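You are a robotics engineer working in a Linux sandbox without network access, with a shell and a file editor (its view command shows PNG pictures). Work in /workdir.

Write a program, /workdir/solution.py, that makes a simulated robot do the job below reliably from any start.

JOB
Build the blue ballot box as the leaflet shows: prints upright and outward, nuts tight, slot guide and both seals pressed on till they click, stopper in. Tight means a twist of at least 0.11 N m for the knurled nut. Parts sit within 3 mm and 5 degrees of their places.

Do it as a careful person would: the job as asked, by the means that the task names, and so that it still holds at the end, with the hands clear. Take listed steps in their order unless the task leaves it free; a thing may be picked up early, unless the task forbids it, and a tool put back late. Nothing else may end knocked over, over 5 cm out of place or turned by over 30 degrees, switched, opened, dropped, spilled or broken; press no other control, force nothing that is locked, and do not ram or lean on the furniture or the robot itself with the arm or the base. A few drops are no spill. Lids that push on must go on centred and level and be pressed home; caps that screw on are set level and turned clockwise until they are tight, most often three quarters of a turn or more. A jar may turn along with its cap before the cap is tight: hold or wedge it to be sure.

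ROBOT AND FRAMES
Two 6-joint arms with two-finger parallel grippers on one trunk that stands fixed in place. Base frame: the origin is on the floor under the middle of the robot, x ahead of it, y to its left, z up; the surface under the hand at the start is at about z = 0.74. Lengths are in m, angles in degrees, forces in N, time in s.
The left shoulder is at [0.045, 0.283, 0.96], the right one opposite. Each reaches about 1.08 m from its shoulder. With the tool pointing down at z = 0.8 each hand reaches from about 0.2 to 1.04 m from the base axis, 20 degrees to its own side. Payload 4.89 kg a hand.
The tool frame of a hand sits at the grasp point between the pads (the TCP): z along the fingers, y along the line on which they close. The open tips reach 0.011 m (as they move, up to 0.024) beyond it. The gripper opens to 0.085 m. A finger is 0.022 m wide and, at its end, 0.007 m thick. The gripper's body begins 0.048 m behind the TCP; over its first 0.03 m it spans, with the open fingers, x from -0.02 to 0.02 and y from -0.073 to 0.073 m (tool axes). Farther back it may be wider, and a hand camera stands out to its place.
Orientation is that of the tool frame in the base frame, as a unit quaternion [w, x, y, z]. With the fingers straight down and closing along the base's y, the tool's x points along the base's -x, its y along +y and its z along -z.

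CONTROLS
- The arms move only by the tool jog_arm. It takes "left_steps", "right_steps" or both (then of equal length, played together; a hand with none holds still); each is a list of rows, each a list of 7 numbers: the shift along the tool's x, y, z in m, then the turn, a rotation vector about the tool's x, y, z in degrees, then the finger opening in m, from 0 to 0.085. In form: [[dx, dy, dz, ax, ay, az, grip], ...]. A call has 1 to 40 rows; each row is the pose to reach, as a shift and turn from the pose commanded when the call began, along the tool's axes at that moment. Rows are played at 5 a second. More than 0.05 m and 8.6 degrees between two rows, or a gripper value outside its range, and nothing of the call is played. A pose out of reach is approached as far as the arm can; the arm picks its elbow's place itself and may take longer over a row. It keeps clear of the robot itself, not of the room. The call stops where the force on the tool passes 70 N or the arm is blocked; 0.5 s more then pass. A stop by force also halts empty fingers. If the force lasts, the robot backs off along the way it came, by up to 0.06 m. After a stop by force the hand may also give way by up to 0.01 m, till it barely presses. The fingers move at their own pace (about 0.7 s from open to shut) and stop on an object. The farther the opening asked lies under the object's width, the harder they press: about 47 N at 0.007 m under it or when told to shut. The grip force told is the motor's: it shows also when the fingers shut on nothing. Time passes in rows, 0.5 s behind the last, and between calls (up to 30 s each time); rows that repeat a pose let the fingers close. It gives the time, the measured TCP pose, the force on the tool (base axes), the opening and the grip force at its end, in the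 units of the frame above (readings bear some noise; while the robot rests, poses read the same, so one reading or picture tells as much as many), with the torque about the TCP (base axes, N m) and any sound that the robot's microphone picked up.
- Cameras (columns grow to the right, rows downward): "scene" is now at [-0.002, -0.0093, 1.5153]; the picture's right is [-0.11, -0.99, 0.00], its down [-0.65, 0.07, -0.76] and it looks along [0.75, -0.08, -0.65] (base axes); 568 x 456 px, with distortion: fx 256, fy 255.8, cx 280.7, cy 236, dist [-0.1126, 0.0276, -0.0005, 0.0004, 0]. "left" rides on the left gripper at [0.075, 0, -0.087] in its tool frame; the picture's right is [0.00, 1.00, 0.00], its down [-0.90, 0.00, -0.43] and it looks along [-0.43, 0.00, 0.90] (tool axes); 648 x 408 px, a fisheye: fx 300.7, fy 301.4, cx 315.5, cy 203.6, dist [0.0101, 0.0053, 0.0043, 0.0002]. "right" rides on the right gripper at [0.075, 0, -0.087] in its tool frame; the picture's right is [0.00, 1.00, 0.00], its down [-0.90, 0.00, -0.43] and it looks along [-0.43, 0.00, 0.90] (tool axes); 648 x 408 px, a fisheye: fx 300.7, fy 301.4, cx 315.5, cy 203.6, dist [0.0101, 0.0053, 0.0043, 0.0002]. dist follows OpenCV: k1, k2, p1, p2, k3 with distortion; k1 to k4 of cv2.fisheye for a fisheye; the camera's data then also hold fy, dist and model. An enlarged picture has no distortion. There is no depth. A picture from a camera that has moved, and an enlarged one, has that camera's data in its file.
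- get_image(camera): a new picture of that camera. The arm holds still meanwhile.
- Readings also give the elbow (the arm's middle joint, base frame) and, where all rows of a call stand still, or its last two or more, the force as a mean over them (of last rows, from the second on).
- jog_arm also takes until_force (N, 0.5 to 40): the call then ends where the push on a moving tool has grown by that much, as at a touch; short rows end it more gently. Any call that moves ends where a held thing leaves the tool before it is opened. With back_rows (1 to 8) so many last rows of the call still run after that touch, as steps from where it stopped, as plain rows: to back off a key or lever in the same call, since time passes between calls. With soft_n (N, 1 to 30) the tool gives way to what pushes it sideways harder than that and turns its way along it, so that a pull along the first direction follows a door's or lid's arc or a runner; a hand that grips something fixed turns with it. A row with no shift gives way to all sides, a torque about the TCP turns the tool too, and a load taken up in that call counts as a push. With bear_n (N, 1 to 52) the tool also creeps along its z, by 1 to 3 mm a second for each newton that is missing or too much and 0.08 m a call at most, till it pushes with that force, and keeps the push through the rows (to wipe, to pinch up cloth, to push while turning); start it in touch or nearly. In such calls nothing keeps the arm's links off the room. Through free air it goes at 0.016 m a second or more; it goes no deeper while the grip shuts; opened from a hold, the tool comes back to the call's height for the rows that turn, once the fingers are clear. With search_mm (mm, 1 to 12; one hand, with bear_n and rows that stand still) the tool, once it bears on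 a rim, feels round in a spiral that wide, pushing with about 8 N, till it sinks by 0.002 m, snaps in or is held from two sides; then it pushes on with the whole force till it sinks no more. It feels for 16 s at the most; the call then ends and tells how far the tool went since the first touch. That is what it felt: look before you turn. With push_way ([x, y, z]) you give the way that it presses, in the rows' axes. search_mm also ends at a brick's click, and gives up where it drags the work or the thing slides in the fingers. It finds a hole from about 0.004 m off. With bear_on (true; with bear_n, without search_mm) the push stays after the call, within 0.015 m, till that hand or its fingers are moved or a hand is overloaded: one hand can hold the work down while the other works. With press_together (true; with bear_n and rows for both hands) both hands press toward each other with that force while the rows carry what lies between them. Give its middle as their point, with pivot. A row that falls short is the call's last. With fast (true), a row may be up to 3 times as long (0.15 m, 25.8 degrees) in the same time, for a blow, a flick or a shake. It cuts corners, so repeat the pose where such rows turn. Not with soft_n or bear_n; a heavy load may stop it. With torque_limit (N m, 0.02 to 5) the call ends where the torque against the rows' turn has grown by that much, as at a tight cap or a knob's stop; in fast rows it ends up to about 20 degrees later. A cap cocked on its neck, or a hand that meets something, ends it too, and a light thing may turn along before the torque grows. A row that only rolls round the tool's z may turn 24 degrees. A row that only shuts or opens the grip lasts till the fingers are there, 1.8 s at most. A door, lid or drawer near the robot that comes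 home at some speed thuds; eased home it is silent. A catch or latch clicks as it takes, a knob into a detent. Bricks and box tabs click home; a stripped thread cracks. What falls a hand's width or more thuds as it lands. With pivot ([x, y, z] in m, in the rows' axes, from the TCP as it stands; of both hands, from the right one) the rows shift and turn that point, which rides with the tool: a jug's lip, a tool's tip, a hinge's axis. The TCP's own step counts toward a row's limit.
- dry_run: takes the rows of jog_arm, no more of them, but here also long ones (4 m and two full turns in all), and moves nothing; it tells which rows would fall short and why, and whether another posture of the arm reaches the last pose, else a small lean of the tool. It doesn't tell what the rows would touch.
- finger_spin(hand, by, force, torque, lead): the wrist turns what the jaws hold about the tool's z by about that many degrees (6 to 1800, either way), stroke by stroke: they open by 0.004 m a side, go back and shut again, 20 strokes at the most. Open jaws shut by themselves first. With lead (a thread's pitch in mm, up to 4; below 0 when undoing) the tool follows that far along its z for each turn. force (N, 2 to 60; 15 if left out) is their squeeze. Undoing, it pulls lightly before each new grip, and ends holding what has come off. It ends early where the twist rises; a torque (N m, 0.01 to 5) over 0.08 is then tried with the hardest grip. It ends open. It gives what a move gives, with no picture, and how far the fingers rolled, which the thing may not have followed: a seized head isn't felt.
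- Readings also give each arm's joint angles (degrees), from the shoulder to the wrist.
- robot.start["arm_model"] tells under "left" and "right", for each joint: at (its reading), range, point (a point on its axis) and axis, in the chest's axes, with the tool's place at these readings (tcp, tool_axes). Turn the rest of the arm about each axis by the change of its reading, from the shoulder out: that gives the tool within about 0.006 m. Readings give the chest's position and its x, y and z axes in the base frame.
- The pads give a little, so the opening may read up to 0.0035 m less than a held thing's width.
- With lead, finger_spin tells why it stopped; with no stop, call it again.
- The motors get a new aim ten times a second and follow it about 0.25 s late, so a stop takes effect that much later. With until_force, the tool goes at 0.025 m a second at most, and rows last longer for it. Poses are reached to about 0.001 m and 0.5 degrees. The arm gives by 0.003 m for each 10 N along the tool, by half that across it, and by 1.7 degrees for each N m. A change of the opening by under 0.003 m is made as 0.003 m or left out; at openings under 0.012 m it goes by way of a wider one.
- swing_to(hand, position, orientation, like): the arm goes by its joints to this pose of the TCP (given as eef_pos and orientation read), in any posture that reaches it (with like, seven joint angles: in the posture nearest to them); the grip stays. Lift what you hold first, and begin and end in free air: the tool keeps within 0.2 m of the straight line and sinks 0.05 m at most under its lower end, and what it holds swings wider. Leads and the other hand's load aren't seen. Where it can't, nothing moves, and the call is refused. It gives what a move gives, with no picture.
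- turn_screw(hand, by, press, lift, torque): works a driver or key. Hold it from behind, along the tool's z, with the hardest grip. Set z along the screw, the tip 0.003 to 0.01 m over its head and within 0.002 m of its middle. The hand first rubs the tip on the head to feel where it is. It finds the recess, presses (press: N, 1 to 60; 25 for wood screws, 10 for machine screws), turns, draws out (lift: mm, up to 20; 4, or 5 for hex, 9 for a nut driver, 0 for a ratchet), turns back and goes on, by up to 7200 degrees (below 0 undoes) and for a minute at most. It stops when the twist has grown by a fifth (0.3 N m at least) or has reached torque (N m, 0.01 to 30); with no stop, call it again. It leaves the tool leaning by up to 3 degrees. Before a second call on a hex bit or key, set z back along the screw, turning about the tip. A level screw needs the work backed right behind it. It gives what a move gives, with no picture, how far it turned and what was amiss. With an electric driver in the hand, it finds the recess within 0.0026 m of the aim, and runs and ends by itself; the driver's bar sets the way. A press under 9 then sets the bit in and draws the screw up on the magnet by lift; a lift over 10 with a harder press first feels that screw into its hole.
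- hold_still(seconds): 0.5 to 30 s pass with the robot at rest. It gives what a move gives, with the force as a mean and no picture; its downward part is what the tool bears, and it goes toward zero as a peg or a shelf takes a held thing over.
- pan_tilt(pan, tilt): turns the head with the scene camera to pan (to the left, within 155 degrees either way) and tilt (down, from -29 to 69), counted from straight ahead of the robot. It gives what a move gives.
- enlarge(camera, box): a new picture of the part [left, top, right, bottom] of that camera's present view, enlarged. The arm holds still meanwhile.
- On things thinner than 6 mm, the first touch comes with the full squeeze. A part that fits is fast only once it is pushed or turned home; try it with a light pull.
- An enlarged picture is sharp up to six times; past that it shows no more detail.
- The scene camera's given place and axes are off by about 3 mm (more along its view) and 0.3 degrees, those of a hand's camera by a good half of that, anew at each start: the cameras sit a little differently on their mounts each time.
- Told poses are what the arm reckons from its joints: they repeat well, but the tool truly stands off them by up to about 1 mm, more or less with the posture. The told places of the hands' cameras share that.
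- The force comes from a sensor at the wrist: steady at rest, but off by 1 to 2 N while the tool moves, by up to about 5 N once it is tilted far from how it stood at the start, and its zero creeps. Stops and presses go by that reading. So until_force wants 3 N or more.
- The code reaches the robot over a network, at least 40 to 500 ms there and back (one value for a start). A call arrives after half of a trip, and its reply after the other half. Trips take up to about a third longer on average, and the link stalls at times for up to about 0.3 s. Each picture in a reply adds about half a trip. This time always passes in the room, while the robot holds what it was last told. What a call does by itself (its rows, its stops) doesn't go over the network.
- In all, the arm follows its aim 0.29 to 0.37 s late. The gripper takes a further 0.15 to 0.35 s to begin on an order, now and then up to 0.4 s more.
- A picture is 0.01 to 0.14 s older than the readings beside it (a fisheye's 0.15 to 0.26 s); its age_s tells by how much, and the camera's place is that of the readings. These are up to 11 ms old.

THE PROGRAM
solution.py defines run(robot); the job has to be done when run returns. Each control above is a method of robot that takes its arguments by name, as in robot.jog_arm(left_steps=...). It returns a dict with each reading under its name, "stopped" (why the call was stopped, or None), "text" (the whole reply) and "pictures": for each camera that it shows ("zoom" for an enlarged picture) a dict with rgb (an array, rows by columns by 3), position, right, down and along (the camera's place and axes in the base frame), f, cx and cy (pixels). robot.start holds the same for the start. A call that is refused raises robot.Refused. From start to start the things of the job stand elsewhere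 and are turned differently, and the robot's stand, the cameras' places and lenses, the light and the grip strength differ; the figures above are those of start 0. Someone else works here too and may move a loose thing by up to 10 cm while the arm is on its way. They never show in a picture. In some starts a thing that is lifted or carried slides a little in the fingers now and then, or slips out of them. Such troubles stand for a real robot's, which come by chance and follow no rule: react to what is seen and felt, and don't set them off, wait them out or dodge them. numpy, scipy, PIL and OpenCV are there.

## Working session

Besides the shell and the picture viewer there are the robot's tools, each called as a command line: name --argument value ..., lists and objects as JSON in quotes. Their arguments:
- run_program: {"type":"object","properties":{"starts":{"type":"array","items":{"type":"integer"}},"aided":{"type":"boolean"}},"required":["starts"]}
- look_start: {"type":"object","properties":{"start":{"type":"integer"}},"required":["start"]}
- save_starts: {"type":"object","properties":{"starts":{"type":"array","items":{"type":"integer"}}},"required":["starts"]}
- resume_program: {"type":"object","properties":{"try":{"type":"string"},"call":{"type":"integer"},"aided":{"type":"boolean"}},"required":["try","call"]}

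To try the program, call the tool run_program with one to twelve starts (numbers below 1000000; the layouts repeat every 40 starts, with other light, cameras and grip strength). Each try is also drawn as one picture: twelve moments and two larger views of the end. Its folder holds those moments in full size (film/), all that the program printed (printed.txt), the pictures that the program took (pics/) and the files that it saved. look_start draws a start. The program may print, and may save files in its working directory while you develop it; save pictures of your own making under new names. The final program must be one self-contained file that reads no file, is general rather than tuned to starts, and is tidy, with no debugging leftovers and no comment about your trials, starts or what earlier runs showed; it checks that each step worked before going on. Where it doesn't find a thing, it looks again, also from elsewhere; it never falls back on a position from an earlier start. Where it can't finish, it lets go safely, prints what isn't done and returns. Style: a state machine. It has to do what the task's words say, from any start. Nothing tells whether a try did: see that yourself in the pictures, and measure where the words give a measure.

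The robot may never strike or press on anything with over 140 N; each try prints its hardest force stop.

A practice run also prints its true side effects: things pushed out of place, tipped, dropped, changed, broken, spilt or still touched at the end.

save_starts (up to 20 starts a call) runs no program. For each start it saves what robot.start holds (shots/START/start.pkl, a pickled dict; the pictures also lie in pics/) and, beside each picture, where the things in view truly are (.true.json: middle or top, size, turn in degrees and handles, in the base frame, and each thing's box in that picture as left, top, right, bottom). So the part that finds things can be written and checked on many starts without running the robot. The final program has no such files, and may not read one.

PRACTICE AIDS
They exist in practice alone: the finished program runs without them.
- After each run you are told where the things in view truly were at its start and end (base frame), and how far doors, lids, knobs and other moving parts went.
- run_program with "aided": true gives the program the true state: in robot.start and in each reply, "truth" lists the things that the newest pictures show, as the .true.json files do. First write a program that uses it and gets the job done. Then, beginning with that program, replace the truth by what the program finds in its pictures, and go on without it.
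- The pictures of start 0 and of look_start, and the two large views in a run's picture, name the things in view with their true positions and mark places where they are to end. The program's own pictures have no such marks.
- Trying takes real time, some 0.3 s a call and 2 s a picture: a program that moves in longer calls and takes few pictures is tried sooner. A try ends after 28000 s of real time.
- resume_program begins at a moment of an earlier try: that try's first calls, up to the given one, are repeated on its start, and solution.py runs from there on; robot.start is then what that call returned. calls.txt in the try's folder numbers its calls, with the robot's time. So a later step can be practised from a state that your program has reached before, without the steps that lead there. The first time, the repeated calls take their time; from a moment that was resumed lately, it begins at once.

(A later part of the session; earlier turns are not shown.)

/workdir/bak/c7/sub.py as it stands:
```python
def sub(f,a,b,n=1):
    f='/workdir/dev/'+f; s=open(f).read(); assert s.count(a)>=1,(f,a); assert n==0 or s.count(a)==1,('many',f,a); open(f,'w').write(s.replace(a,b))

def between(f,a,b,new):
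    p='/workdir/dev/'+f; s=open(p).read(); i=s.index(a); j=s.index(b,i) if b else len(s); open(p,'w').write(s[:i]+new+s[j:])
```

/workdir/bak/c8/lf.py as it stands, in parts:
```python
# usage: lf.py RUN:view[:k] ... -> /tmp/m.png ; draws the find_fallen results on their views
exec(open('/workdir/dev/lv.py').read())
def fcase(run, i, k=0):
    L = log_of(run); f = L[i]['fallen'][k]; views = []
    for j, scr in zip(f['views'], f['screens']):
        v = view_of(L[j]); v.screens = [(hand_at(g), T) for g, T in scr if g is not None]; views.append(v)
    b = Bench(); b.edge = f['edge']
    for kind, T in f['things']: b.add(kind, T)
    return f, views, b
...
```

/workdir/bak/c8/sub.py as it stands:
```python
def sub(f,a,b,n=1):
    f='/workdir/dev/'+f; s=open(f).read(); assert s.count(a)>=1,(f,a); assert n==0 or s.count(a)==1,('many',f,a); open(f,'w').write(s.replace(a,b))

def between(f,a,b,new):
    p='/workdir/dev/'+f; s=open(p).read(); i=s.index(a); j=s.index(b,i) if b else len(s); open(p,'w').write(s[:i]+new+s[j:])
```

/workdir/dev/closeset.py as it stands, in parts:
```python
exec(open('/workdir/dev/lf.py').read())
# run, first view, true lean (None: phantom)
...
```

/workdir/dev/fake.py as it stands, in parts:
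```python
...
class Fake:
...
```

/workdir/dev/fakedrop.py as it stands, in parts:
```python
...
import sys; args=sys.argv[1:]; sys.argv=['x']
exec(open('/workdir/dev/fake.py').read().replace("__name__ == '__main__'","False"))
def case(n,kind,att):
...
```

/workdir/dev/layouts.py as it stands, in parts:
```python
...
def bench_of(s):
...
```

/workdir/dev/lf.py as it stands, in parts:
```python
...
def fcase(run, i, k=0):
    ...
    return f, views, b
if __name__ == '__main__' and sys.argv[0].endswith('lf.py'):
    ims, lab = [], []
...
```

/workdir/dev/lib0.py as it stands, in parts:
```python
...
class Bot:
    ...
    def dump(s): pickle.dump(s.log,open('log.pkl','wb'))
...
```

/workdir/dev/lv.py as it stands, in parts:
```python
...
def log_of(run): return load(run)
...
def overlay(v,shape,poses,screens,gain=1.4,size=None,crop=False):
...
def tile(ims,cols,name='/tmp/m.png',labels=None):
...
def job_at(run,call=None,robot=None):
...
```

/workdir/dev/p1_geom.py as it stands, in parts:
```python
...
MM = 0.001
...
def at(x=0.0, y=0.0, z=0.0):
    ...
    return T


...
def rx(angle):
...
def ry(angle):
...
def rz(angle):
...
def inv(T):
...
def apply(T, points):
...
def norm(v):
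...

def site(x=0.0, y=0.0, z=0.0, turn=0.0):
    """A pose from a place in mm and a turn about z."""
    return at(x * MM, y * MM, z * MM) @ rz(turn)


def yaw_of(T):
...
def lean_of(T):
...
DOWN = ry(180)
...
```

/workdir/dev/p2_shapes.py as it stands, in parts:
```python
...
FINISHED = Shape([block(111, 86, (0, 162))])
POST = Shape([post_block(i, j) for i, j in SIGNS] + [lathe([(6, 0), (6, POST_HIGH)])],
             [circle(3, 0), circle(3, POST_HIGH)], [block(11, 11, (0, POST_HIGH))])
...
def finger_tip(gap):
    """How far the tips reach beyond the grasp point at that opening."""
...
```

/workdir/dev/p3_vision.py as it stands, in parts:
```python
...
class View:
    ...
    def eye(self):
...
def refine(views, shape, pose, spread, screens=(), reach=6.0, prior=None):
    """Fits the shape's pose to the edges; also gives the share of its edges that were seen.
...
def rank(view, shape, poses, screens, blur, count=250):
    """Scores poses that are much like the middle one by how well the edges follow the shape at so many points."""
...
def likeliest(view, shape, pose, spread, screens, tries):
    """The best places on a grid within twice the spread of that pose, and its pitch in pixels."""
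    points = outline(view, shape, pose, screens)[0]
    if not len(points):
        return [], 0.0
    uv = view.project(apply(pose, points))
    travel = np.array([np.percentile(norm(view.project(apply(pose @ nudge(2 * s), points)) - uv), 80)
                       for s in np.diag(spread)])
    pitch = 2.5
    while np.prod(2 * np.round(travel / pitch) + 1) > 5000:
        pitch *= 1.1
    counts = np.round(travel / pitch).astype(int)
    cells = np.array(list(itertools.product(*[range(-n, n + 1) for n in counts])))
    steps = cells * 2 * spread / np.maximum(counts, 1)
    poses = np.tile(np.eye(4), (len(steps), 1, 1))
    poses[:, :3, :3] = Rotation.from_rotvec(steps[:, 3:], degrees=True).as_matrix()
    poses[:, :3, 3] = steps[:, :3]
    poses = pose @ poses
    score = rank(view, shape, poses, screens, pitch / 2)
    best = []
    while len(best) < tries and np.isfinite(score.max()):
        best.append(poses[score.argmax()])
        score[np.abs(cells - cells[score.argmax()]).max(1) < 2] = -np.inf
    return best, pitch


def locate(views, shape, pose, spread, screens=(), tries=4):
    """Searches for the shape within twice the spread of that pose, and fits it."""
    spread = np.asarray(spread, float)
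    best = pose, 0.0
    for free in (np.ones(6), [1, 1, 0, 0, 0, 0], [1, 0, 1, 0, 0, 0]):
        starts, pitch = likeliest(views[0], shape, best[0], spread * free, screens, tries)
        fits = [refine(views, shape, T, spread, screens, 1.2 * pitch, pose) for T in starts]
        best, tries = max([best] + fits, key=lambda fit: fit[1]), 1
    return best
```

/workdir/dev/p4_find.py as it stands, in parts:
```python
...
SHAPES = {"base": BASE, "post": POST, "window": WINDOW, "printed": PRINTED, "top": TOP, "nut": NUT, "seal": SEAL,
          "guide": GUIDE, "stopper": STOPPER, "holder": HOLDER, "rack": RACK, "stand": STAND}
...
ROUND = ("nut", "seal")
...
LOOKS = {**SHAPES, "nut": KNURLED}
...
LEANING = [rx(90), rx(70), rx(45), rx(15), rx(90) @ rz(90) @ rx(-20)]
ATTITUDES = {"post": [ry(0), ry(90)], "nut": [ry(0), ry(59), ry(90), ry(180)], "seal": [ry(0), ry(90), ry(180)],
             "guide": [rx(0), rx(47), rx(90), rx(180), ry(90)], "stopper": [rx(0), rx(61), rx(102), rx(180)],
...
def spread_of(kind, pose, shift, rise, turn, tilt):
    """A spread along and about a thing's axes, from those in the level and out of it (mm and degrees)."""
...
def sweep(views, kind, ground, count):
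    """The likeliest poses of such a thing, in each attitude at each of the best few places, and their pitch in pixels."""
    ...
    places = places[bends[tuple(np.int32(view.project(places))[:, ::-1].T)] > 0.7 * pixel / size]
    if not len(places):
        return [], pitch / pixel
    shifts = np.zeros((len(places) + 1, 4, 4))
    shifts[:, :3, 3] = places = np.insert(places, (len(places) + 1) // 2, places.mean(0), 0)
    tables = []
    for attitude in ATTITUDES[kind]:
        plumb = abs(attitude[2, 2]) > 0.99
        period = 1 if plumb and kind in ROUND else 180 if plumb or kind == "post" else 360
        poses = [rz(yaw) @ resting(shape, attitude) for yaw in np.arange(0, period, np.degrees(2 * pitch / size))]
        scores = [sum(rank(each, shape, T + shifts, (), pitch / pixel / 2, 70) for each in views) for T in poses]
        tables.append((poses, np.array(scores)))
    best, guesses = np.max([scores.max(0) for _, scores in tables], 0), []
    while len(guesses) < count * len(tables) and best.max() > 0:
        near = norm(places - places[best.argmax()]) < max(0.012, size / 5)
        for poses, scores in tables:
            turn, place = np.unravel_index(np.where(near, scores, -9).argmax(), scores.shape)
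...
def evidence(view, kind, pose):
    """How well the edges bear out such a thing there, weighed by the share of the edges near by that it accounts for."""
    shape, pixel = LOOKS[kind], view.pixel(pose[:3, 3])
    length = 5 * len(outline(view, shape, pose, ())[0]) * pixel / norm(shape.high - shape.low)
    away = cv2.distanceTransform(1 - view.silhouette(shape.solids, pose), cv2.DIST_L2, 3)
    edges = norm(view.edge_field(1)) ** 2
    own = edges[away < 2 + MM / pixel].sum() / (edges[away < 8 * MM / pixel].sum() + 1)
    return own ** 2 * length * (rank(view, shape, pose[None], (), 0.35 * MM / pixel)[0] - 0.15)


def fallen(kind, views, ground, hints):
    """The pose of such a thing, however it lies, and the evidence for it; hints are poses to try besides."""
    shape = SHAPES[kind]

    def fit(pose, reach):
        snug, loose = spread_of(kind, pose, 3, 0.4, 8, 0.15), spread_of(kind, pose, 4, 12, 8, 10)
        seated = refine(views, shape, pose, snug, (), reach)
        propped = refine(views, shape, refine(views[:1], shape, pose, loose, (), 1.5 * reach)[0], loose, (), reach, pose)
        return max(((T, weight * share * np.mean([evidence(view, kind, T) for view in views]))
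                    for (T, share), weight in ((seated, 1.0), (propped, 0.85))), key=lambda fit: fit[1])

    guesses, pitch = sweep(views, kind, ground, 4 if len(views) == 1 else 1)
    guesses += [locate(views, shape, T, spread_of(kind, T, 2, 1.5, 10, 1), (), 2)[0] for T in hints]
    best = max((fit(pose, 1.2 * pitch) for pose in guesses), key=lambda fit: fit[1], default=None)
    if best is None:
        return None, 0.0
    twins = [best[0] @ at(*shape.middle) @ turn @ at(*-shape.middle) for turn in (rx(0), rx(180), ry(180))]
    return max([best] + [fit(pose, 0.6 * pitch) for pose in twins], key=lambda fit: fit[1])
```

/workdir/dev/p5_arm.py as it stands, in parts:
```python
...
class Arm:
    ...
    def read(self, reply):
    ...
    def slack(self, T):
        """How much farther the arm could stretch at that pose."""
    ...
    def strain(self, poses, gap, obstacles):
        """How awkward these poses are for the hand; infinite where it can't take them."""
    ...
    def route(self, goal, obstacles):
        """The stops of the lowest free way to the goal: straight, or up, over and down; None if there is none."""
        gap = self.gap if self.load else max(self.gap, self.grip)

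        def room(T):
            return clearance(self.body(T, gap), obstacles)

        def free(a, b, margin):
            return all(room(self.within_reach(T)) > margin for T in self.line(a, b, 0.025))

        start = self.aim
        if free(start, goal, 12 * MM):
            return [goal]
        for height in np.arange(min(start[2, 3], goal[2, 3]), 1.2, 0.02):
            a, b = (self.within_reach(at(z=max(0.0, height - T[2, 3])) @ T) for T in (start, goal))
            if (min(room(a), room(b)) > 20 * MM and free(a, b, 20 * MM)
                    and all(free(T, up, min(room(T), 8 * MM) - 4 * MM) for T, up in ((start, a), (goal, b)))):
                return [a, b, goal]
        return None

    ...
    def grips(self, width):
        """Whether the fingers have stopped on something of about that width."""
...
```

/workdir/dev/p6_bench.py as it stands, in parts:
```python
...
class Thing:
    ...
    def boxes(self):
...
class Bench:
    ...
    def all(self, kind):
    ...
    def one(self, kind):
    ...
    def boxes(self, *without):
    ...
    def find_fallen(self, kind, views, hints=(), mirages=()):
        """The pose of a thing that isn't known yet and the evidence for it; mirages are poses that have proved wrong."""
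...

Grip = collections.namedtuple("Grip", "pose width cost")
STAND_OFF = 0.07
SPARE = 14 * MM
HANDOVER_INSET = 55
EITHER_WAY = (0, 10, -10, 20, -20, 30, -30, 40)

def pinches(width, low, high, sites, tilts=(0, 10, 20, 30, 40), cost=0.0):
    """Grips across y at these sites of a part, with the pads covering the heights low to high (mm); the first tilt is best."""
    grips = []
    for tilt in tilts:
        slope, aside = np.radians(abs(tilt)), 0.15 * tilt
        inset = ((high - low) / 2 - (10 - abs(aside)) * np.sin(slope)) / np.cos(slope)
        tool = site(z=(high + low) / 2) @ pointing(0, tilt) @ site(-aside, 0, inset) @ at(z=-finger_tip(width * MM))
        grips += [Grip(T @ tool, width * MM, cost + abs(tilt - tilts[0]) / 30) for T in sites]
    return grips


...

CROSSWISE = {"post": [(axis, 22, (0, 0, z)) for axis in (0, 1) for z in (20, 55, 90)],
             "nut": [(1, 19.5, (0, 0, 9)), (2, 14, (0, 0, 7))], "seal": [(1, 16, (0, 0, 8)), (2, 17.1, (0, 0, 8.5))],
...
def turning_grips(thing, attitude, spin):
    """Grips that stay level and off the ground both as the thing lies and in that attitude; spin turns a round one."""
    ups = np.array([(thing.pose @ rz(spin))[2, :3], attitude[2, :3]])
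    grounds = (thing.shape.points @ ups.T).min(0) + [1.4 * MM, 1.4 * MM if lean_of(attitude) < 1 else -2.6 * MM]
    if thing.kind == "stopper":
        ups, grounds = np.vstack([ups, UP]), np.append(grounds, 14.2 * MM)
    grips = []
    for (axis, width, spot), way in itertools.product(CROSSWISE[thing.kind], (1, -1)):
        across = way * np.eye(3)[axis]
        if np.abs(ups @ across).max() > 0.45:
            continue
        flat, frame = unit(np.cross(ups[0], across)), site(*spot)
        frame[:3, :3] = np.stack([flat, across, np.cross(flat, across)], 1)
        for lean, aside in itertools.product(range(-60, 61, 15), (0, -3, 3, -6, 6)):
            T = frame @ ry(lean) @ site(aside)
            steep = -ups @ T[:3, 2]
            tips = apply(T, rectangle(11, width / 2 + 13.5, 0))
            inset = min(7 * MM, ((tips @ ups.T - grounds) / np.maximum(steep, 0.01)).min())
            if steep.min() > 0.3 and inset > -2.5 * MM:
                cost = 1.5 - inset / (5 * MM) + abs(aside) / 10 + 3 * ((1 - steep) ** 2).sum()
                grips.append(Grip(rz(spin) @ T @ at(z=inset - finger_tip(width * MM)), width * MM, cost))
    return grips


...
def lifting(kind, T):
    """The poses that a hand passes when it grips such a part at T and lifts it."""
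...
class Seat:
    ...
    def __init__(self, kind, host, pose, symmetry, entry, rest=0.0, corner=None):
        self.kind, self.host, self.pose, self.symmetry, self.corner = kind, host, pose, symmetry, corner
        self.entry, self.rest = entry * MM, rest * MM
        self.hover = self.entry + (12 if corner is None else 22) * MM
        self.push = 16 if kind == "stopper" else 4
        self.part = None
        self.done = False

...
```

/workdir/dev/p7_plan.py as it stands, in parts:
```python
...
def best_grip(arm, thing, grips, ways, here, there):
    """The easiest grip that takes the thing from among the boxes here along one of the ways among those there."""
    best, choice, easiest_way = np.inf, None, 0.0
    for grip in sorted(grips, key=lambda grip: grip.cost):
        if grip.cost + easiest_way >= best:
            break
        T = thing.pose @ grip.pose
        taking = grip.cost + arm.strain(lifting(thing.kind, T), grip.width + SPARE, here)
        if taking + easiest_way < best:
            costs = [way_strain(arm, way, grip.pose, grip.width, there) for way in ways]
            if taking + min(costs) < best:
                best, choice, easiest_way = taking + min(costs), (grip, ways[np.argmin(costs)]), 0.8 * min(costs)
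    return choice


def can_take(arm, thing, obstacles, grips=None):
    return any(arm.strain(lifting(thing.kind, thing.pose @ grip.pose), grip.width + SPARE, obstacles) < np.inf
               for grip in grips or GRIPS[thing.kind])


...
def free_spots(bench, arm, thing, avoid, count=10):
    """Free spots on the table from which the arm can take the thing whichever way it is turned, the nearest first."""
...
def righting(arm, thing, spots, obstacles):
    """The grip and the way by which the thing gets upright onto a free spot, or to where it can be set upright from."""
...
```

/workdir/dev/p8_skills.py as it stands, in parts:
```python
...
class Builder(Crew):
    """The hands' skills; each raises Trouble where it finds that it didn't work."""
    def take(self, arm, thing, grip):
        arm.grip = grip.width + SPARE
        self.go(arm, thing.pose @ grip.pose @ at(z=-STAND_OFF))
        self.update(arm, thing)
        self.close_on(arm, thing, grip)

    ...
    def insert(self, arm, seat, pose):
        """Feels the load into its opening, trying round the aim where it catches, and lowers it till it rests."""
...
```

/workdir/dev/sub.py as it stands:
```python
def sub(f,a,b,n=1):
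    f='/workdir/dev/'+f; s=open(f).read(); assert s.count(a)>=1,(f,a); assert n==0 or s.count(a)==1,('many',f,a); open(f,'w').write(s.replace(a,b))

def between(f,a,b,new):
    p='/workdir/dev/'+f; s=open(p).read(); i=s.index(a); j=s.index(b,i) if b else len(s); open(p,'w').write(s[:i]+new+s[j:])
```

```bash
cd /workdir; export OMP_NUM_THREADS=1; cat > /tmp/s.py <<'E'
exec(open('/workdir/dev/sub.py').read())
sub('p6_bench.py', '''Grip = collections.namedtuple("Grip", "pose width cost")
STAND_OFF = 0.07
SPARE = 14 * MM
''', '''STAND_OFF = 0.07
SPARE, SCANT = 14 * MM, 6 * MM
Grip = collections.namedtuple("Grip", "pose width cost spare", defaults=[SPARE])
''')
sub('p6_bench.py', 'for z in (20, 55, 90)],', 'for z in range(11, 100, 11)],')
sub('p6_bench.py', '''            inset = min(7 * MM, ((tips @ ups.T - grounds) / np.maximum(steep, 0.01)).min())
            if steep.min() > 0.3 and inset > -2.5 * MM:
                cost = 1.5 - inset / (5 * MM) + abs(aside) / 10 + 3 * ((1 - steep) ** 2).sum()
                grips.append(Grip(rz(spin) @ T @ at(z=inset - finger_tip(width * MM)), width * MM, cost))
''', '''            deepest = min(7 * MM, ((tips @ ups.T - grounds) / np.maximum(steep, 0.01)).min())
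            for inset, spare in ((deepest, SPARE), (deepest, SCANT), (shallowest, SCANT)):
                if steep.min() > 0.3 and deepest > shallowest:
                    cost = 1.5 - inset / (5 * MM) + abs(aside) / 10 + 3 * ((1 - steep) ** 2).sum() + (spare == SCANT)
                    grips.append(Grip(rz(spin) @ T @ at(z=inset - finger_tip(width * MM)), width * MM, cost, spare))
''')
sub('p6_bench.py', '''    grips = []
    for (axis, width, spot), way in''', '''    grips, shallowest = [], (-6 if thing.kind == "post" else -2.5) * MM
    for (axis, width, spot), way in''')
sub('p6_bench.py', 'self.push = 16 if kind == "stopper" else 4', 'self.push = {"post": 8, "nut": 10, "seal": 12, "stopper": 16}.get(kind, 4)')
sub('p7_plan.py', 'arm.strain(lifting(thing.kind, T), grip.width + SPARE, here)', 'arm.strain(lifting(thing.kind, T), grip.width + grip.spare, here)')
sub('p7_plan.py', 'thing.pose @ grip.pose), grip.width + SPARE, obstacles)', 'thing.pose @ grip.pose), grip.width + grip.spare, obstacles)')
sub('p8_skills.py', 'arm.grip = grip.width + SPARE', 'arm.grip = grip.width + grip.spare')
sub('p4_find.py', '"post": [ry(0), ry(90)]', '"post": [ry(0), ry(90), ry(82)]')
sub('p4_find.py', 'period = 1 if plumb and kind in ROUND else 180 if plumb or kind == "post" else 360', 'period = 1 if plumb and kind in ROUND else 180 if plumb else 360')
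sub('p5_arm.py', '''        start = self.aim
        if free(start, goal, 12 * MM):''', '''        start = self.aim
        if room(goal) < -2 * MM:
            return None
        if free(start, goal, 12 * MM):''')
E
python3 /tmp/s.py; cat > /tmp/a.py <<'E'
exec(open('/workdir/dev/lf.py').read().replace("__name__ == '__main__'","False"))
import time
job=job_at('027_start144',106); b=job.bench; arm=job.builder.right
t=[p for p in b.all('post') if lean_of(p.pose)>20][0]
spots=free_spots(b,arm,t,FINISHED.boxes(b.one('base').pose)); t0=time.process_time()
c=righting(arm,t,spots,b.boxes(t)); print(time.process_time()-t0, c and (c[0].cost,c[0].spare,np.round(c[0].pose[:3,3]*1000),lean_of(t.pose@c[0].pose@DOWN),lean_of(c[1][-1])))
f,views,b=fcase('027_start140',38); t0=time.process_time()
pose,w=b.find_fallen(f['kind'],views,f['hints']); print(w,pose[:3,3],lean_of(pose),time.process_time()-t0)
E
python3 /tmp/a.py
```

```text
2.441773583 (np.float64(5.121557059253648), 0.006, array([29.,  0., 65.]), np.float64(30.00193821857489), np.float64(0.0))
0.17210846641019753 [ 0.8117 -0.1646  0.7599] 94.65856178212347 11.876377599000001
```

```bash
cd /workdir; export OMP_NUM_THREADS=1; cat > /tmp/a.py <<'E'
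exec(open('/workdir/dev/lf.py').read().replace("__name__ == '__main__'","False"))
import time
f,views,b=fcase('027_start140',38)
keep={}
_fallen=fallen
def fallen(kind,views,ground,hints):
    keep['v']=views; return None,0
b.find_fallen(f['kind'],views,f['hints']); V=keep['v']
G,pitch=sweep(V,'post',b.ground,3); print(pitch)
for g in G: print(np.round(apply(g,POST.middle),4),round(lean_of(g)),np.round(g[:3,2],2), [round(float(rank(v,POST,g[None],(),pitch/2)[0]),2) for v in V])
L=log_of('027_start140'); 
for e in L[44:50]:
    for x in e.get('fallen',[]): print(x['views'],x['weight'],np.round(apply(x['pose'],POST.middle),4),np.round(x['pose'][:3,:3].T,2).tolist())
true=[x for e in L[44:50] for x in e.get('fallen',[])][1]['pose']
print([round(float(rank(v,POST,true[None],(),pitch/2)[0]),2) for v in V],[evidence(v,'post',true) for v in V])
ims=[overlay(v,POST,[true,G[2]],[],size=500) for v in V]; tile(ims,3)
E
python3 /tmp/a.py
```

```text
17.530653387623552
[ 0.7836 -0.1936  0.795 ] 0 [0. 0. 1.] [0.12, -0.13, -0.03]
[ 0.7745 -0.2073  0.751 ] 90 [0.64 0.77 0.  ] [0.35, 0.27, 0.16]
[ 0.7745 -0.2073  0.7585] 82 [0.63 0.76 0.14] [0.34, 0.26, 0.14]
[ 0.7424 -0.2348  0.795 ] 0 [0. 0. 1.] [0.01, -0.08, 0.01]
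[ 0.7699 -0.2119  0.751 ] 90 [-0.59 -0.81  0.  ] [0.31, 0.26, 0.13]
[ 0.7699 -0.2119  0.7585] 82 [0.63 0.76 0.14] [0.31, 0.24, 0.11]
[ 0.7973 -0.1708  0.795 ] 0 [0. 0. 1.] [0.05, -0.05, -0.01]
[ 0.779  -0.2028  0.751 ] 90 [0.64 0.77 0.  ] [0.35, 0.19, 0.15]
[ 0.779  -0.2028  0.7585] 82 [0.63 0.76 0.14] [0.33, 0.23, 0.13]
[44] 0.818466436212848 [ 0.7526 -0.1899  0.7467] [[-0.02, 0.16, -0.99], [0.81, -0.58, -0.11], [-0.59, -0.8, -0.12]]
[45, 46, 47] 0.2850501287817335 [ 0.7686 -0.1998  0.7571] [[0.17, 0.05, -0.98], [0.79, -0.61, 0.11], [-0.59, -0.79, -0.15]]
[0.27, 0.23, 0.23] [np.float64(1.70415319303116), np.float64(0.404494362692055), np.float64(0.3214776129403053)]
```

View /tmp/m.png

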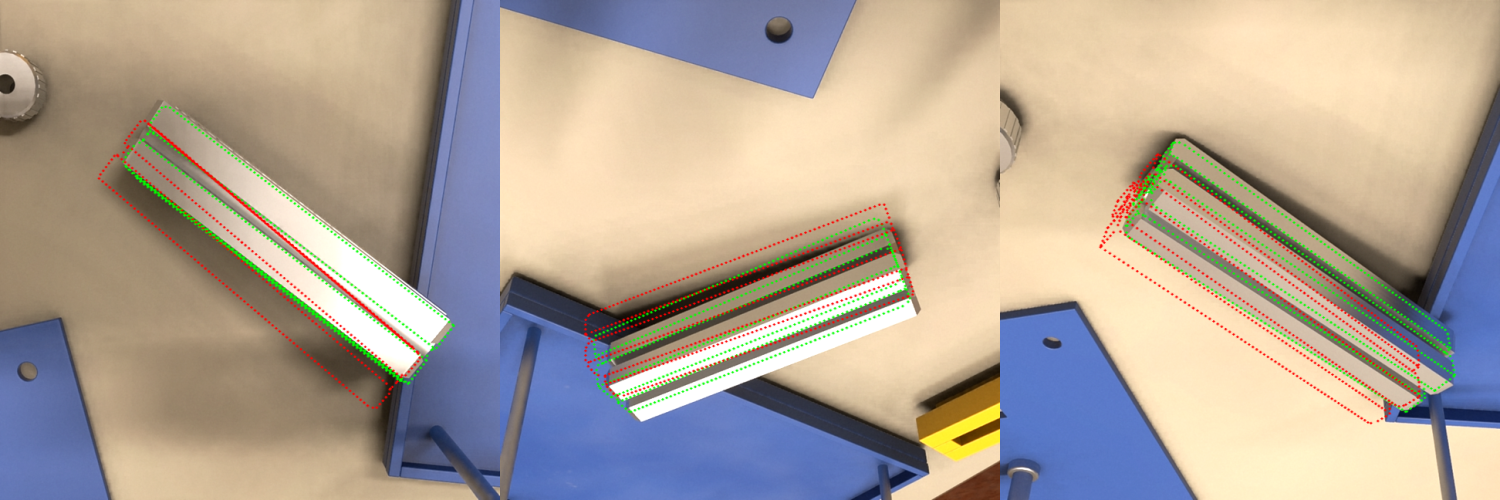

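```bash
cd /workdir; export OMP_NUM_THREADS=1; cat dev/closeset.py; cat > /tmp/s.py <<'E'
exec(open('/workdir/dev/sub.py').read())
sub('p1_geom.py', '''def site(''', '''def nudges(steps):
    poses = np.tile(np.eye(4), (len(steps), 1, 1))
    poses[:, :3, :3] = Rotation.from_rotvec(steps[:, 3:], degrees=True).as_matrix()
    poses[:, :3, 3] = steps[:, :3]
    return poses


def site(''')
sub('p3_vision.py', '''    steps = cells * 2 * spread / np.maximum(counts, 1)
    poses = np.tile(np.eye(4), (len(steps), 1, 1))
    poses[:, :3, :3] = Rotation.from_rotvec(steps[:, 3:], degrees=True).as_matrix()
    poses[:, :3, 3] = steps[:, :3]
    poses = pose @ poses
''', '''    poses = pose @ nudges(cells * 2 * spread / np.maximum(counts, 1))
''')
sub('p3_vision.py', '''def locate(''', '''def anneal(views, shape, pose, spread, blur):
    """Searches at random round the pose, narrowing round by round on what agrees best with all the views."""
    random, middle, best = np.random.default_rng(0), at(*shape.middle), pose[None]
    for scale in 0.72 ** np.arange(8):
        steps = nudges(random.normal(size=(1000, 6)) * spread * scale)
        poses = np.insert(best[random.integers(len(best), size=1000)] @ middle @ steps @ inv(middle), 500, best[0], 0)
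        scores = sum(rank(view, shape, poses, (), blur * max(scale, 0.3), 100) for view in views)
        best = poses[np.argsort(-scores)[:30]]
    return best[0]


def locate(''')
between('p4_find.py', 'def fallen(', None, '''def fallen(kind, views, ground, hints):
    """The pose of such a thing, however it lies, and the evidence for it; hints are poses to try besides."""
    shape = SHAPES[kind]

    def weighed(pose, spread, reach, weight):
        pose, share = refine(views, shape, pose, spread, (), reach)
        return pose, weight * share * np.mean([evidence(view, kind, pose) for view in views])

    def fit(pose, reach):
        loose = spread_of(kind, pose, 5, 5 if len(views) > 1 else 2, 8, 8)
        propped = anneal(views, LOOKS[kind], pose, loose, 0.3 * reach)
        return max(weighed(pose, spread_of(kind, pose, 3, 0.4, 8, 0.15), reach, 1.0),
                   weighed(propped, loose, 0.3 * reach, 0.85), key=lambda fit: fit[1])

    guesses, pitch = sweep(views, kind, ground, 4 if len(views) == 1 else 1)
    guesses += [locate(views, shape, T, spread_of(kind, T, 2, 1.5, 10, 1), (), 2)[0] for T in hints]
    best = max((fit(pose, 1.2 * pitch) for pose in guesses), key=lambda fit: fit[1], default=None)
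    if best is None:
        return None, 0.0
    twins = [best[0] @ at(*shape.middle) @ turn @ at(*-shape.middle) for turn in (rx(0), rx(180), ry(180))]
    return max([best] + [fit(pose, 0.6 * pitch) for pose in twins], key=lambda fit: fit[1])
''')
E
python3 /tmp/s.py; cat > dev/fs.py <<'E'
# usage: fs.py kind nviews(1|3) part parts : re-runs logged find_fallen calls; results in /tmp/fs_KIND_N_part.pkl
import sys; args=sys.argv[1:]; sys.argv=['x']
exec(open('/workdir/dev/lf.py').read())
import glob,time
kinds,nv,part,parts=args[0].split(','),int(args[1]),int(args[2]),int(args[3]); runs=args[4:] or ['026','027']
cases=[]
for d in sorted(sum([glob.glob('/workdir/runs/%s*'%r) for r in runs],[])):
    run=d.split('/')[-1]
    for i,e in enumerate(log_of(run)):
        for k,f in enumerate(e.get('fallen',[])):
            if f['kind'] in kinds and (len(f['views'])>1)==(nv>1): cases.append((run,i,k))
out=[]
for run,i,k in cases[part::parts]:
    f,views,b=fcase(run,i,k); t0=time.process_time()
    pose,w=b.find_fallen(f['kind'],views,f['hints'],f['mirages']); s=SHAPES[f['kind']]
    d=norm(apply(pose,s.middle)-apply(f['pose'],s.middle))*1000 if pose is not None and f['pose'] is not None else -1
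    print('%s:%d:%d'%(run,i,k),f['kind'],'old %.2f new %.2f moved %.0f lean %d>%d cpu %d'%(f['weight'],w,d,lean_of(f['pose']) if f['pose'] is not None else -1,lean_of(pose) if pose is not None else -1,time.process_time()-t0),flush=True)
    out.append((run,i,k,pose,w))
pickle.dump(out,open('/tmp/fs_%d.pkl'%part,'wb'))
E
(python3 dev/fs.py post 3 0 2 > /tmp/o0 &  python3 dev/fs.py post 3 1 2 > /tmp/o1; wait); sort /tmp/o0 /tmp/o1 | sed 's/_start/s/'
```

```text
exec(open('/workdir/dev/lf.py').read())
# run, first view, true lean (None: phantom)
CASES=[('026_start118',26,None),('026_start118',30,None),('026_start105',18,0),('026_start102',24,90),('026_start102',29,90),('026_start103',14,95),('026_start101',20,0),('026_start104',33,0),('026_start104',26,None),('026_start104',29,None),
('026_start100',111,90),('026_start100',115,None),('026_start100',122,None),('026_start100',141,None),('026_start101',131,None),('026_start101',134,None),('026_start101',87,0),('026_start101',138,0),('026_start76',64,0),
('026_start101',162,90),('026_start101',166,90),('026_start101',170,90),('026_start101',179,90),('026_start101',184,0),('026_start76',121,0),
('026_start101',198,0),('026_start101',202,0),('026_start76',140,95)]
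def fixed(b, views):
    for h in b.all('holder'): h.pose = h.pose @ at(y=0.005 * np.sign(h.pose[0, 1]))
Still running in the background as job /tmp/bash_jobs.1000/4bfc87dbb034 (pid 11607).
```

```bash
sort /tmp/o0 /tmp/o1 | sed 's/_start/s/; s/ post / /' | awk '$3>0.12 || $5>0.12'; cat /tmp/o0 /tmp/o1 | wc -l
```

```text
026s101:20:0 old 0.81 new 0.43 moved 0 lean 0>0 cpu 11
026s102:24:0 old 1.76 new 1.25 moved 1 lean 91>89 cpu 13
026s102:29:0 old 3.03 new 2.79 moved 0 lean 89>89 cpu 13
026s103:103:0 old 1.40 new 1.29 moved 3 lean 88>90 cpu 8
026s103:107:0 old 1.62 new 1.24 moved 6 lean 89>91 cpu 8
026s103:14:0 old 2.32 new 1.60 moved 0 lean 95>84 cpu 13
026s103:34:0 old -0.02 new 0.21 moved 25 lean 78>90 cpu 13
026s103:42:0 old 0.41 new 0.11 moved 26 lean 90>89 cpu 12
026s103:45:0 old 0.20 new 0.16 moved 71 lean 85>90 cpu 12
026s103:53:0 old 0.59 new 0.21 moved 43 lean 89>90 cpu 12
026s103:56:0 old 1.03 new 0.23 moved 21 lean 89>89 cpu 12
026s103:60:0 old 0.32 new 0.17 moved 26 lean 93>89 cpu 12
026s103:63:0 old 0.43 new 0.27 moved 4 lean 102>89 cpu 13
026s103:74:0 old 0.18 new 0.03 moved 73 lean 89>90 cpu 12
026s103:77:0 old 0.55 new 0.06 moved 26 lean 90>90 cpu 13
026s103:83:0 old 1.43 new 0.86 moved 4 lean 88>91 cpu 7
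026s103:87:0 old 1.50 new 1.19 moved 3 lean 88>87 cpu 7
026s103:91:0 old 1.61 new 0.77 moved 8 lean 81>89 cpu 3
026s103:95:0 old 1.37 new 0.93 moved 29 lean 85>90 cpu 4
026s103:99:0 old 1.44 new 1.14 moved 6 lean 90>93 cpu 8
026s104:26:0 old 0.55 new 0.41 moved 15 lean 93>97 cpu 8
026s104:29:0 old 0.48 new 0.24 moved 35 lean 94>90 cpu 9
026s104:33:0 old 2.08 new 1.55 moved 0 lean 0>0 cpu 11
026s105:14:0 old 0.55 new 0.28 moved 0 lean 0>0 cpu 12
026s105:18:0 old 0.57 new 0.23 moved 1 lean 0>0 cpu 11
026s105:34:0 old 0.90 new 0.50 moved 10 lean 86>81 cpu 7
026s105:38:0 old 0.69 new 0.72 moved 6 lean 91>90 cpu 7
026s105:42:0 old 0.79 new 0.80 moved 44 lean 88>91 cpu 8
026s105:46:0 old 0.74 new 0.58 moved 27 lean 74>85 cpu 7
026s105:50:0 old 0.78 new 0.74 moved 29 lean 83>86 cpu 6
026s105:54:0 old 0.73 new 0.73 moved 14 lean 100>90 cpu 6
026s105:58:0 old 0.67 new 0.89 moved 16 lean 89>91 cpu 7
026s118:26:0 old 0.82 new 0.25 moved 4 lean 90>90 cpu 12
026s118:30:0 old 0.92 new 0.30 moved 0 lean 90>90 cpu 13
026s118:34:0 old 0.49 new 0.15 moved 43 lean 89>98 cpu 13
026s118:37:0 old 0.58 new 0.27 moved 8 lean 90>82 cpu 11
026s118:48:0 old 0.14 new 0.14 moved 67 lean 90>87 cpu 13
026s118:52:0 old 0.23 new 0.06 moved 27 lean 90>89 cpu 12
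026s118:55:0 old 0.02 new 0.20 moved 46 lean 85>89 cpu 11
026s118:59:0 old 0.62 new 0.13 moved 21 lean 90>97 cpu 12
026s118:63:0 old 1.34 new 1.00 moved 6 lean 90>89 cpu 6
026s118:67:0 old 1.32 new 1.11 moved 6 lean 88>93 cpu 7
026s118:71:0 old 1.42 new 1.25 moved 15 lean 80>84 cpu 6
026s118:75:0 old 1.32 new 0.55 moved 9 lean 78>89 cpu 8
027s106:18:0 old 2.94 new 2.94 moved 0 lean 89>89 cpu 12
027s106:23:0 old 1.83 new 1.83 moved 0 lean 89>89 cpu 12
027s106:28:0 old 1.82 new 1.82 moved 0 lean 0>0 cpu 10
027s106:33:0 old 1.82 new 1.82 moved 0 lean 0>0 cpu 10
027s116:19:0 old 1.77 new 1.74 moved 0 lean 89>89 cpu 12
027s116:24:0 old 1.83 new 1.83 moved 0 lean 0>0 cpu 9
027s140:19:0 old 0.07 new 0.16 moved 26 lean 71>90 cpu 13
027s140:28:0 old 0.65 new 0.65 moved 0 lean 0>0 cpu 11
027s140:33:0 old 1.57 new 1.52 moved 0 lean 93>86 cpu 12
027s140:38:0 old 0.14 new 1.47 moved 16 lean 89>98 cpu 13
027s140:45:0 old 0.29 new 1.26 moved 5 lean 98>98 cpu 12
027s140:50:0 old 1.08 new 1.08 moved 0 lean 0>0 cpu 9
027s141:19:0 old -0.00 new 0.25 moved 90 lean 91>67 cpu 11
027s141:34:0 old 0.18 new 0.25 moved 5 lean 89>90 cpu 12
027s141:48:0 old 0.13 new 0.17 moved 41 lean 68>103 cpu 12
027s141:73:0 old 0.20 new 0.22 moved 8 lean 86>90 cpu 13
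027s143:18:0 old 1.46 new 1.46 moved 0 lean 85>85 cpu 12
027s143:23:0 old 1.49 new 1.49 moved 0 lean 0>0 cpu 10
027s143:28:0 old 2.11 new 2.11 moved 0 lean 89>89 cpu 12
027s143:33:0 old 2.02 new 2.02 moved 0 lean 0>0 cpu 10
027s144:23:0 old 0.07 new 0.47 moved 7 lean 89>83 cpu 13
027s144:27:0 old 0.70 new 0.70 moved 0 lean 0>0 cpu 12
027s144:32:0 old 1.43 new 1.46 moved 0 lean 96>96 cpu 13
027s144:36:0 old 1.27 new 1.38 moved 0 lean 96>96 cpu 13
027s144:40:0 old 1.45 new 1.46 moved 1 lean 96>96 cpu 14
027s144:44:0 old 1.58 new 1.58 moved 0 lean 96>96 cpu 13
027s144:48:0 old 1.54 new 1.75 moved 0 lean 96>96 cpu 12
027s144:52:0 old 1.57 new 1.57 moved 0 lean 96>96 cpu 13
027s158:36:0 old 0.12 new 0.14 moved 13 lean 96>82 cpu 11
027s158:43:0 old 0.45 new 0.45 moved 0 lean 0>0 cpu 11
027s158:51:0 old 0.07 new 0.15 moved 9 lean 90>81 cpu 11
027s158:71:0 old -0.03 new 0.24 moved 51 lean 96>90 cpu 12
115
```

```bash
cd /workdir; export OMP_NUM_THREADS=1; cat > /tmp/s.py <<'E'
exec(open('/workdir/dev/sub.py').read())
sub('p4_find.py', '''    return own ** 2 * length * (rank(''', '''    mimicked = kind == "post" and abs(pose[2, 2]) < 0.9
    return own ** 2 * length / (1 + 2 * mimicked) * (rank(''')
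sub('p4_find.py', '''    """How well the edges bear out such a thing there, weighed by the share of the edges near by that it accounts for."""
''', '''    """How well the edges bear out such a thing there, weighed by the share of the edges near by that it accounts for.

    A lying post counts for less, since any straight edge looks a little like one.
    """
''')
E
python3 /tmp/s.py; (python3 dev/fs.py nut,seal,guide,stopper,top 3 0 2 > /tmp/o0 &  python3 dev/fs.py nut,seal,guide,stopper,top 3 1 2 > /tmp/o1; wait); sort /tmp/o0 /tmp/o1 | sed 's/_start/s/' | awk '$4>0.12 || $6>0.12'
```

```text
026s100:111:0 nut old 0.19 new 0.48 moved 2 lean 0>90 cpu 7
026s100:141:0 nut old 0.30 new 0.08 moved 15 lean 44>40 cpu 4
026s100:148:0 nut old 0.30 new 0.11 moved 4 lean 47>132 cpu 2
026s100:155:0 nut old 0.13 new 0.01 moved 50 lean 90>132 cpu 2
026s100:169:0 nut old 0.26 new 0.05 moved 39 lean 135>133 cpu 5
026s100:201:0 nut old 0.20 new 0.00 moved 15 lean 98>51 cpu 8
026s100:208:0 nut old 0.15 new 0.06 moved 25 lean 47>135 cpu 4
026s100:212:0 nut old 0.21 new 0.08 moved 16 lean 124>42 cpu 2
026s101:120:0 nut old 0.27 new 0.12 moved 32 lean 39>45 cpu 2
026s101:127:0 nut old 0.27 new 0.04 moved 51 lean 49>132 cpu 2
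026s101:131:0 nut old 0.23 new 0.02 moved 25 lean 127>122 cpu 5
026s101:134:0 nut old 0.35 new 0.01 moved 14 lean 59>120 cpu 5
026s101:138:0 nut old 0.86 new 0.50 moved 0 lean 0>0 cpu 8
026s101:162:0 seal old 0.78 new 0.47 moved 0 lean 87>90 cpu 4
026s101:166:0 seal old 1.22 new 0.92 moved 0 lean 89>89 cpu 5
026s101:170:0 seal old 0.89 new 0.54 moved 0 lean 89>89 cpu 5
026s101:174:0 seal old 1.24 new 0.93 moved 0 lean 89>89 cpu 5
026s101:179:0 seal old 1.23 new 0.77 moved 0 lean 90>89 cpu 4
026s101:184:0 seal old 1.32 new 0.68 moved 0 lean 0>0 cpu 4
026s101:198:0 stopper old 1.24 new 1.33 moved 5 lean 179>0 cpu 12
026s101:202:0 stopper old 1.24 new 1.33 moved 5 lean 178>0 cpu 13
026s101:206:0 stopper old 1.70 new 1.39 moved 1 lean 1>0 cpu 13
026s101:87:0 nut old 0.87 new 0.61 moved 0 lean 0>0 cpu 9
026s76:121:0 seal old 1.27 new 0.56 moved 0 lean 0>0 cpu 5
026s76:140:0 stopper old 2.06 new 1.25 moved 0 lean 92>92 cpu 13
026s76:64:0 nut old 0.88 new 0.64 moved 0 lean 0>0 cpu 8
027s116:103:0 nut old 0.37 new 0.37 moved 0 lean 90>90 cpu 8
027s116:108:0 nut old 0.52 new 0.52 moved 0 lean 91>91 cpu 8
027s116:113:0 nut old 0.61 new 0.61 moved 0 lean 0>0 cpu 8
027s116:12:0 stopper old 1.35 new 1.35 moved 0 lean 90>90 cpu 12
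027s116:153:0 seal old 0.57 new 0.57 moved 0 lean 90>90 cpu 4
027s116:158:0 seal old 0.73 new 0.73 moved 0 lean 0>0 cpu 4
027s116:172:0 stopper old 1.22 new 1.22 moved 0 lean 1>1 cpu 12
027s122:61:0 top old 2.38 new 2.38 moved 0 lean 0>0 cpu 14
027s142:103:0 nut old 0.46 new 0.46 moved 0 lean 0>0 cpu 8
027s142:126:0 seal old 0.71 new 0.71 moved 0 lean 0>0 cpu 5
027s145:101:0 nut old 0.89 new 0.89 moved 0 lean 0>0 cpu 8
027s145:133:0 seal old 0.51 new 0.51 moved 0 lean 2>2 cpu 5
027s145:61:0 top old 2.62 new 2.62 moved 0 lean 0>0 cpu 17
027s145:83:0 nut old 0.83 new 0.83 moved 0 lean 0>0 cpu 8
027s158:12:0 stopper old 1.58 new 1.58 moved 0 lean 92>92 cpu 13
```

```bash
cd /workdir; export OMP_NUM_THREADS=1; cat dev/layouts.py | head -50; cat > /tmp/a.py <<'E'
exec(open('/workdir/dev/fake.py').read().replace("__name__ == '__main__'","False"))
for n in range(40):
    r=Fake(n); b=Builder(r); bench=bench_of(n); R=b.right
    rack=bench.one('rack'); out=[]
    for p in bench.all('window')+bench.all('printed'):
        half=p.shape.high[0]/MM
        best=None
        for tilt in (0,10,20,30,40):
            for x in np.arange(-half+14,half-13,10):
                for turn in (0,180):
                    for s in (1,-1):
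                        g=pinches(3,88,109,[site(x,turn=turn)],(s*tilt,))[0]
                        if best is None and min(R.slack(T) for T in lifting(p.kind,p.pose@g.pose))>0.008: best=(s*tilt,int(x))
        out.append(best)
    print(n,np.round(rack.pose[:2,3],3),round(yaw_of(rack.pose)),'base',np.round(bench.one('base').pose[:2,3],2),round(yaw_of(bench.one('base').pose)),'holder',np.round(bench.one('holder').pose[:2,3],2),out)
E
python3 /tmp/a.py
```

```text
exec(open('/workdir/dev/tools.py').read())
KINDS={'ballot box base':'base','ballot box top plate':'top','corner post':'post','knurled nut':'nut','printed panel':'printed','red seal':'seal','slot guide':'guide','slot stopper':'stopper','window panel':'window'}
def start_of(s): return pickle.load(open(f'/workdir/shots/{s%40}/start.pkl','rb'))
def bench_of(s):
    b=Bench(); b.edge=0.58; T=things(s)
    for t in sorted(T,key=lambda t:t['centre'][0]):
        k=KINDS[t['name']]; P=at(t['centre'][0],t['centre'][1],t['foot_top_z'][0])@rz(t['yaw'])
        if k=='stopper' and t['tilt']>45: P=at(*t['centre'][:2],TABLE+0.009)@rz(t['yaw'])@rx(90)@at(z=-0.014)
        if k=='stopper' and 0.745<t['foot_top_z'][0]: b.add(k,P,b.add('stand',at(z=-0.007)@P))
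        else: b.add(k,P)
    pans=b.all('window')+b.all('printed'); c=np.mean([p.pose[:3,3] for p in pans],0)
    rack=b.add('rack',at(c[0],c[1],TABLE)@rz(yaw_of(pans[0].pose)))
    for p,sl in zip(pans,RACK_SLOTS): p.carrier=rack; p.pose=rack.pose@sl
    f=np.array([p.pose[:3,3] for p in b.all('post')]); w=np.linalg.svd(f-f.mean(0))[2][0]
    h=b.add('holder',at(*f.mean(0)[:2],TABLE)@rz(np.degrees(np.arctan2(w[1],w[0]))))
    for p in b.all('post'): p.carrier=h
    return b
0 [0.918 0.166] -83 base [ 0.92 -0.12] -83 holder [0.71 0.17] [None, None, None, None]
1 [0.9   0.059] -91 base [ 0.88 -0.18] 65 holder [0.74 0.14] [(-10, 6), (-20, 16), (-30, 61), None]
2 [0.893 0.069] -89 base [ 0.88 -0.22] 118 holder [0.76 0.07] [(-10, 6), (-20, 26), (-30, 61), None]
3 [0.88  0.181] -84 base [ 0.79 -0.1 ] 21 holder [0.67 0.15] [(-30, 16), None, None, None]
4 [0.84  0.146] -109 base [ 0.87 -0.12] -82 holder [0.68 0.07] [(-10, -4), (-10, 26), (-10, 51), (-20, 41)]
5 [0.862 0.055] -65 base [ 0.8  -0.18] -90 holder [0.66 0.1 ] [(0, -44), None, None, None]
6 [0.887 0.138] -66 base [ 0.82 -0.13] 90 holder [0.7  0.19] [None, None, None, None]
7 [0.863 0.163] -75 base [ 0.89 -0.09] -85 holder [0.69 0.09] [(-30, -14), None, None, None]
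8 [0.863 0.078] -91 base [ 0.78 -0.14] -96 holder [0.68 0.15] [(0, 26), (-10, 16), (-20, 41), (-40, 31)]
9 [0.828 0.119] -91 base [ 0.82 -0.13] 74 holder [0.65 0.14] [(0, 16), (-10, 6), (-10, 61), (-30, 31)]
10 [0.878 0.071] -99 base [ 0.81 -0.18] -60 holder [0.71 0.09] [(0, 36), (-10, 26), (-20, 31), (-30, 41)]
11 [0.855 0.01 ] -117 base [ 0.83 -0.26] 85 holder [0.68 0.04] [(0, -14), (0, 6), (0, 31), (0, 61)]
12 [0.839 0.086] -63 base [ 0.7  -0.17] -96 holder [0.67 0.11] [(0, -44), None, None, None]
13 [ 0.885 -0.024] -76 base [ 0.84 -0.25] -178 holder [ 0.71 -0.  ] [(0, -44), (0, 36), None, None]
14 [0.876 0.148] -55 base [ 0.82 -0.16] -88 holder [0.68 0.15] [None, None, None, None]
15 [0.883 0.13 ] -87 base [ 0.83 -0.14] 110 holder [0.66 0.12] [(-20, -4), (-30, 26), None, None]
16 [0.858 0.065] -64 base [ 0.87 -0.18] -101 holder [ 0.66 -0.02] [(0, -44), None, None, None]
17 [0.836 0.052] -92 base [ 0.79 -0.17] -93 holder [0.7  0.11] [(0, -44), (0, 6), (-10, 11), (-20, 21)]
18 [0.866 0.136] -87 base [ 0.85 -0.14] -34 holder [0.66 0.03] [(-10, 26), (-30, -4), (-40, 41), None]
19 [0.875 0.165] -62 base [ 0.81 -0.14] -92 holder [0.71 0.16] [None, None, None, None]
20 [0.895 0.112] -90 base [ 0.8 -0.1] 175 holder [0.71 0.15] [(-20, -4), (-30, 16), (-40, 61), None]
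21 [0.879 0.159] -83 base [ 0.83 -0.14] -79 holder [0.73 0.18] [(-20, 36), (-40, 36), None, None]
22 [0.85  0.126] -85 base [ 0.78 -0.1 ] -97 holder [0.66 0.16] [(-10, -4), (-20, 6), (-30, 51), None]
23 [0.87  0.092] -85 base [ 0.78 -0.12] 85 holder [0.7  0.14] [(-10, -14), (-20, 16), (-30, 61), None]
24 [0.888 0.124] -84 base [ 0.86 -0.13] 88 holder [ 0.7  -0.02] [(-20, 6), (-40, 6), None, None]
25 [0.904 0.045] -62 base [ 0.79 -0.22] -97 holder [0.72 0.06] [None, None, None, None]
26 [0.92  0.144] -80 base [ 0.91 -0.12] -158 holder [0.74 0.15] [None, None, None, None]
27 [0.886 0.174] -108 base [ 0.87 -0.13] -114 holder [0.66 0.14] [(-20, 16), (-30, 6), (-30, 41), (-40, 41)]
28 [0.855 0.042] -61 base [ 0.86 -0.18] 175 holder [ 0.67 -0.06] [(0, -44), None, None, None]
29 [0.884 0.182] -111 base [ 0.88 -0.06] -175 holder [0.67 0.14] [(-20, 26), (-30, 6), (-30, 41), (-40, 31)]
30 [0.834 0.088] -99 base [ 0.85 -0.12] -12 holder [0.67 0.17] [(0, -4), (0, 36), (-10, 21), (-20, 21)]
31 [0.878 0.077] -71 base [ 0.8  -0.18] 8 holder [0.72 0.09] [(-10, 16), None, None, None]
32 [0.914 0.056] -86 base [ 0.88 -0.18] 91 holder [0.74 0.08] [(-10, 36), (-30, 26), None, None]
33 [0.947 0.125] -87 base [ 0.88 -0.16] -77 holder [0.76 0.14] [None, None, None, None]
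34 [ 0.827 -0.001] -78 base [ 0.78 -0.22] -94 holder [0.65 0.08] [(0, -44), (0, -44), (0, 11), (-30, -29)]
35 [0.843 0.118] -101 base [ 0.86 -0.1 ] -169 holder [0.66 0.16] [(0, 36), (-10, 16), (-10, 51), (-20, 51)]
36 [0.89  0.139] -87 base [ 0.78 -0.11] -90 holder [0.75 0.19] [(-20, 26), (-40, 6), None, None]
37 [0.862 0.122] -101 base [ 0.87 -0.15] 49 holder [0.68 0.08] [(-10, 6), (-10, 36), (-20, 31), (-30, 41)]
38 [0.839 0.112] -63 base [ 0.83 -0.17] 176 holder [0.65 0.09] [(0, -4), None, None, None]
39 [0.863 0.162] -113 base [ 0.85 -0.04] 1 holder [0.68 0.19] [(-10, 36), (-20, 16), (-20, 41), (-20, 61)]
```

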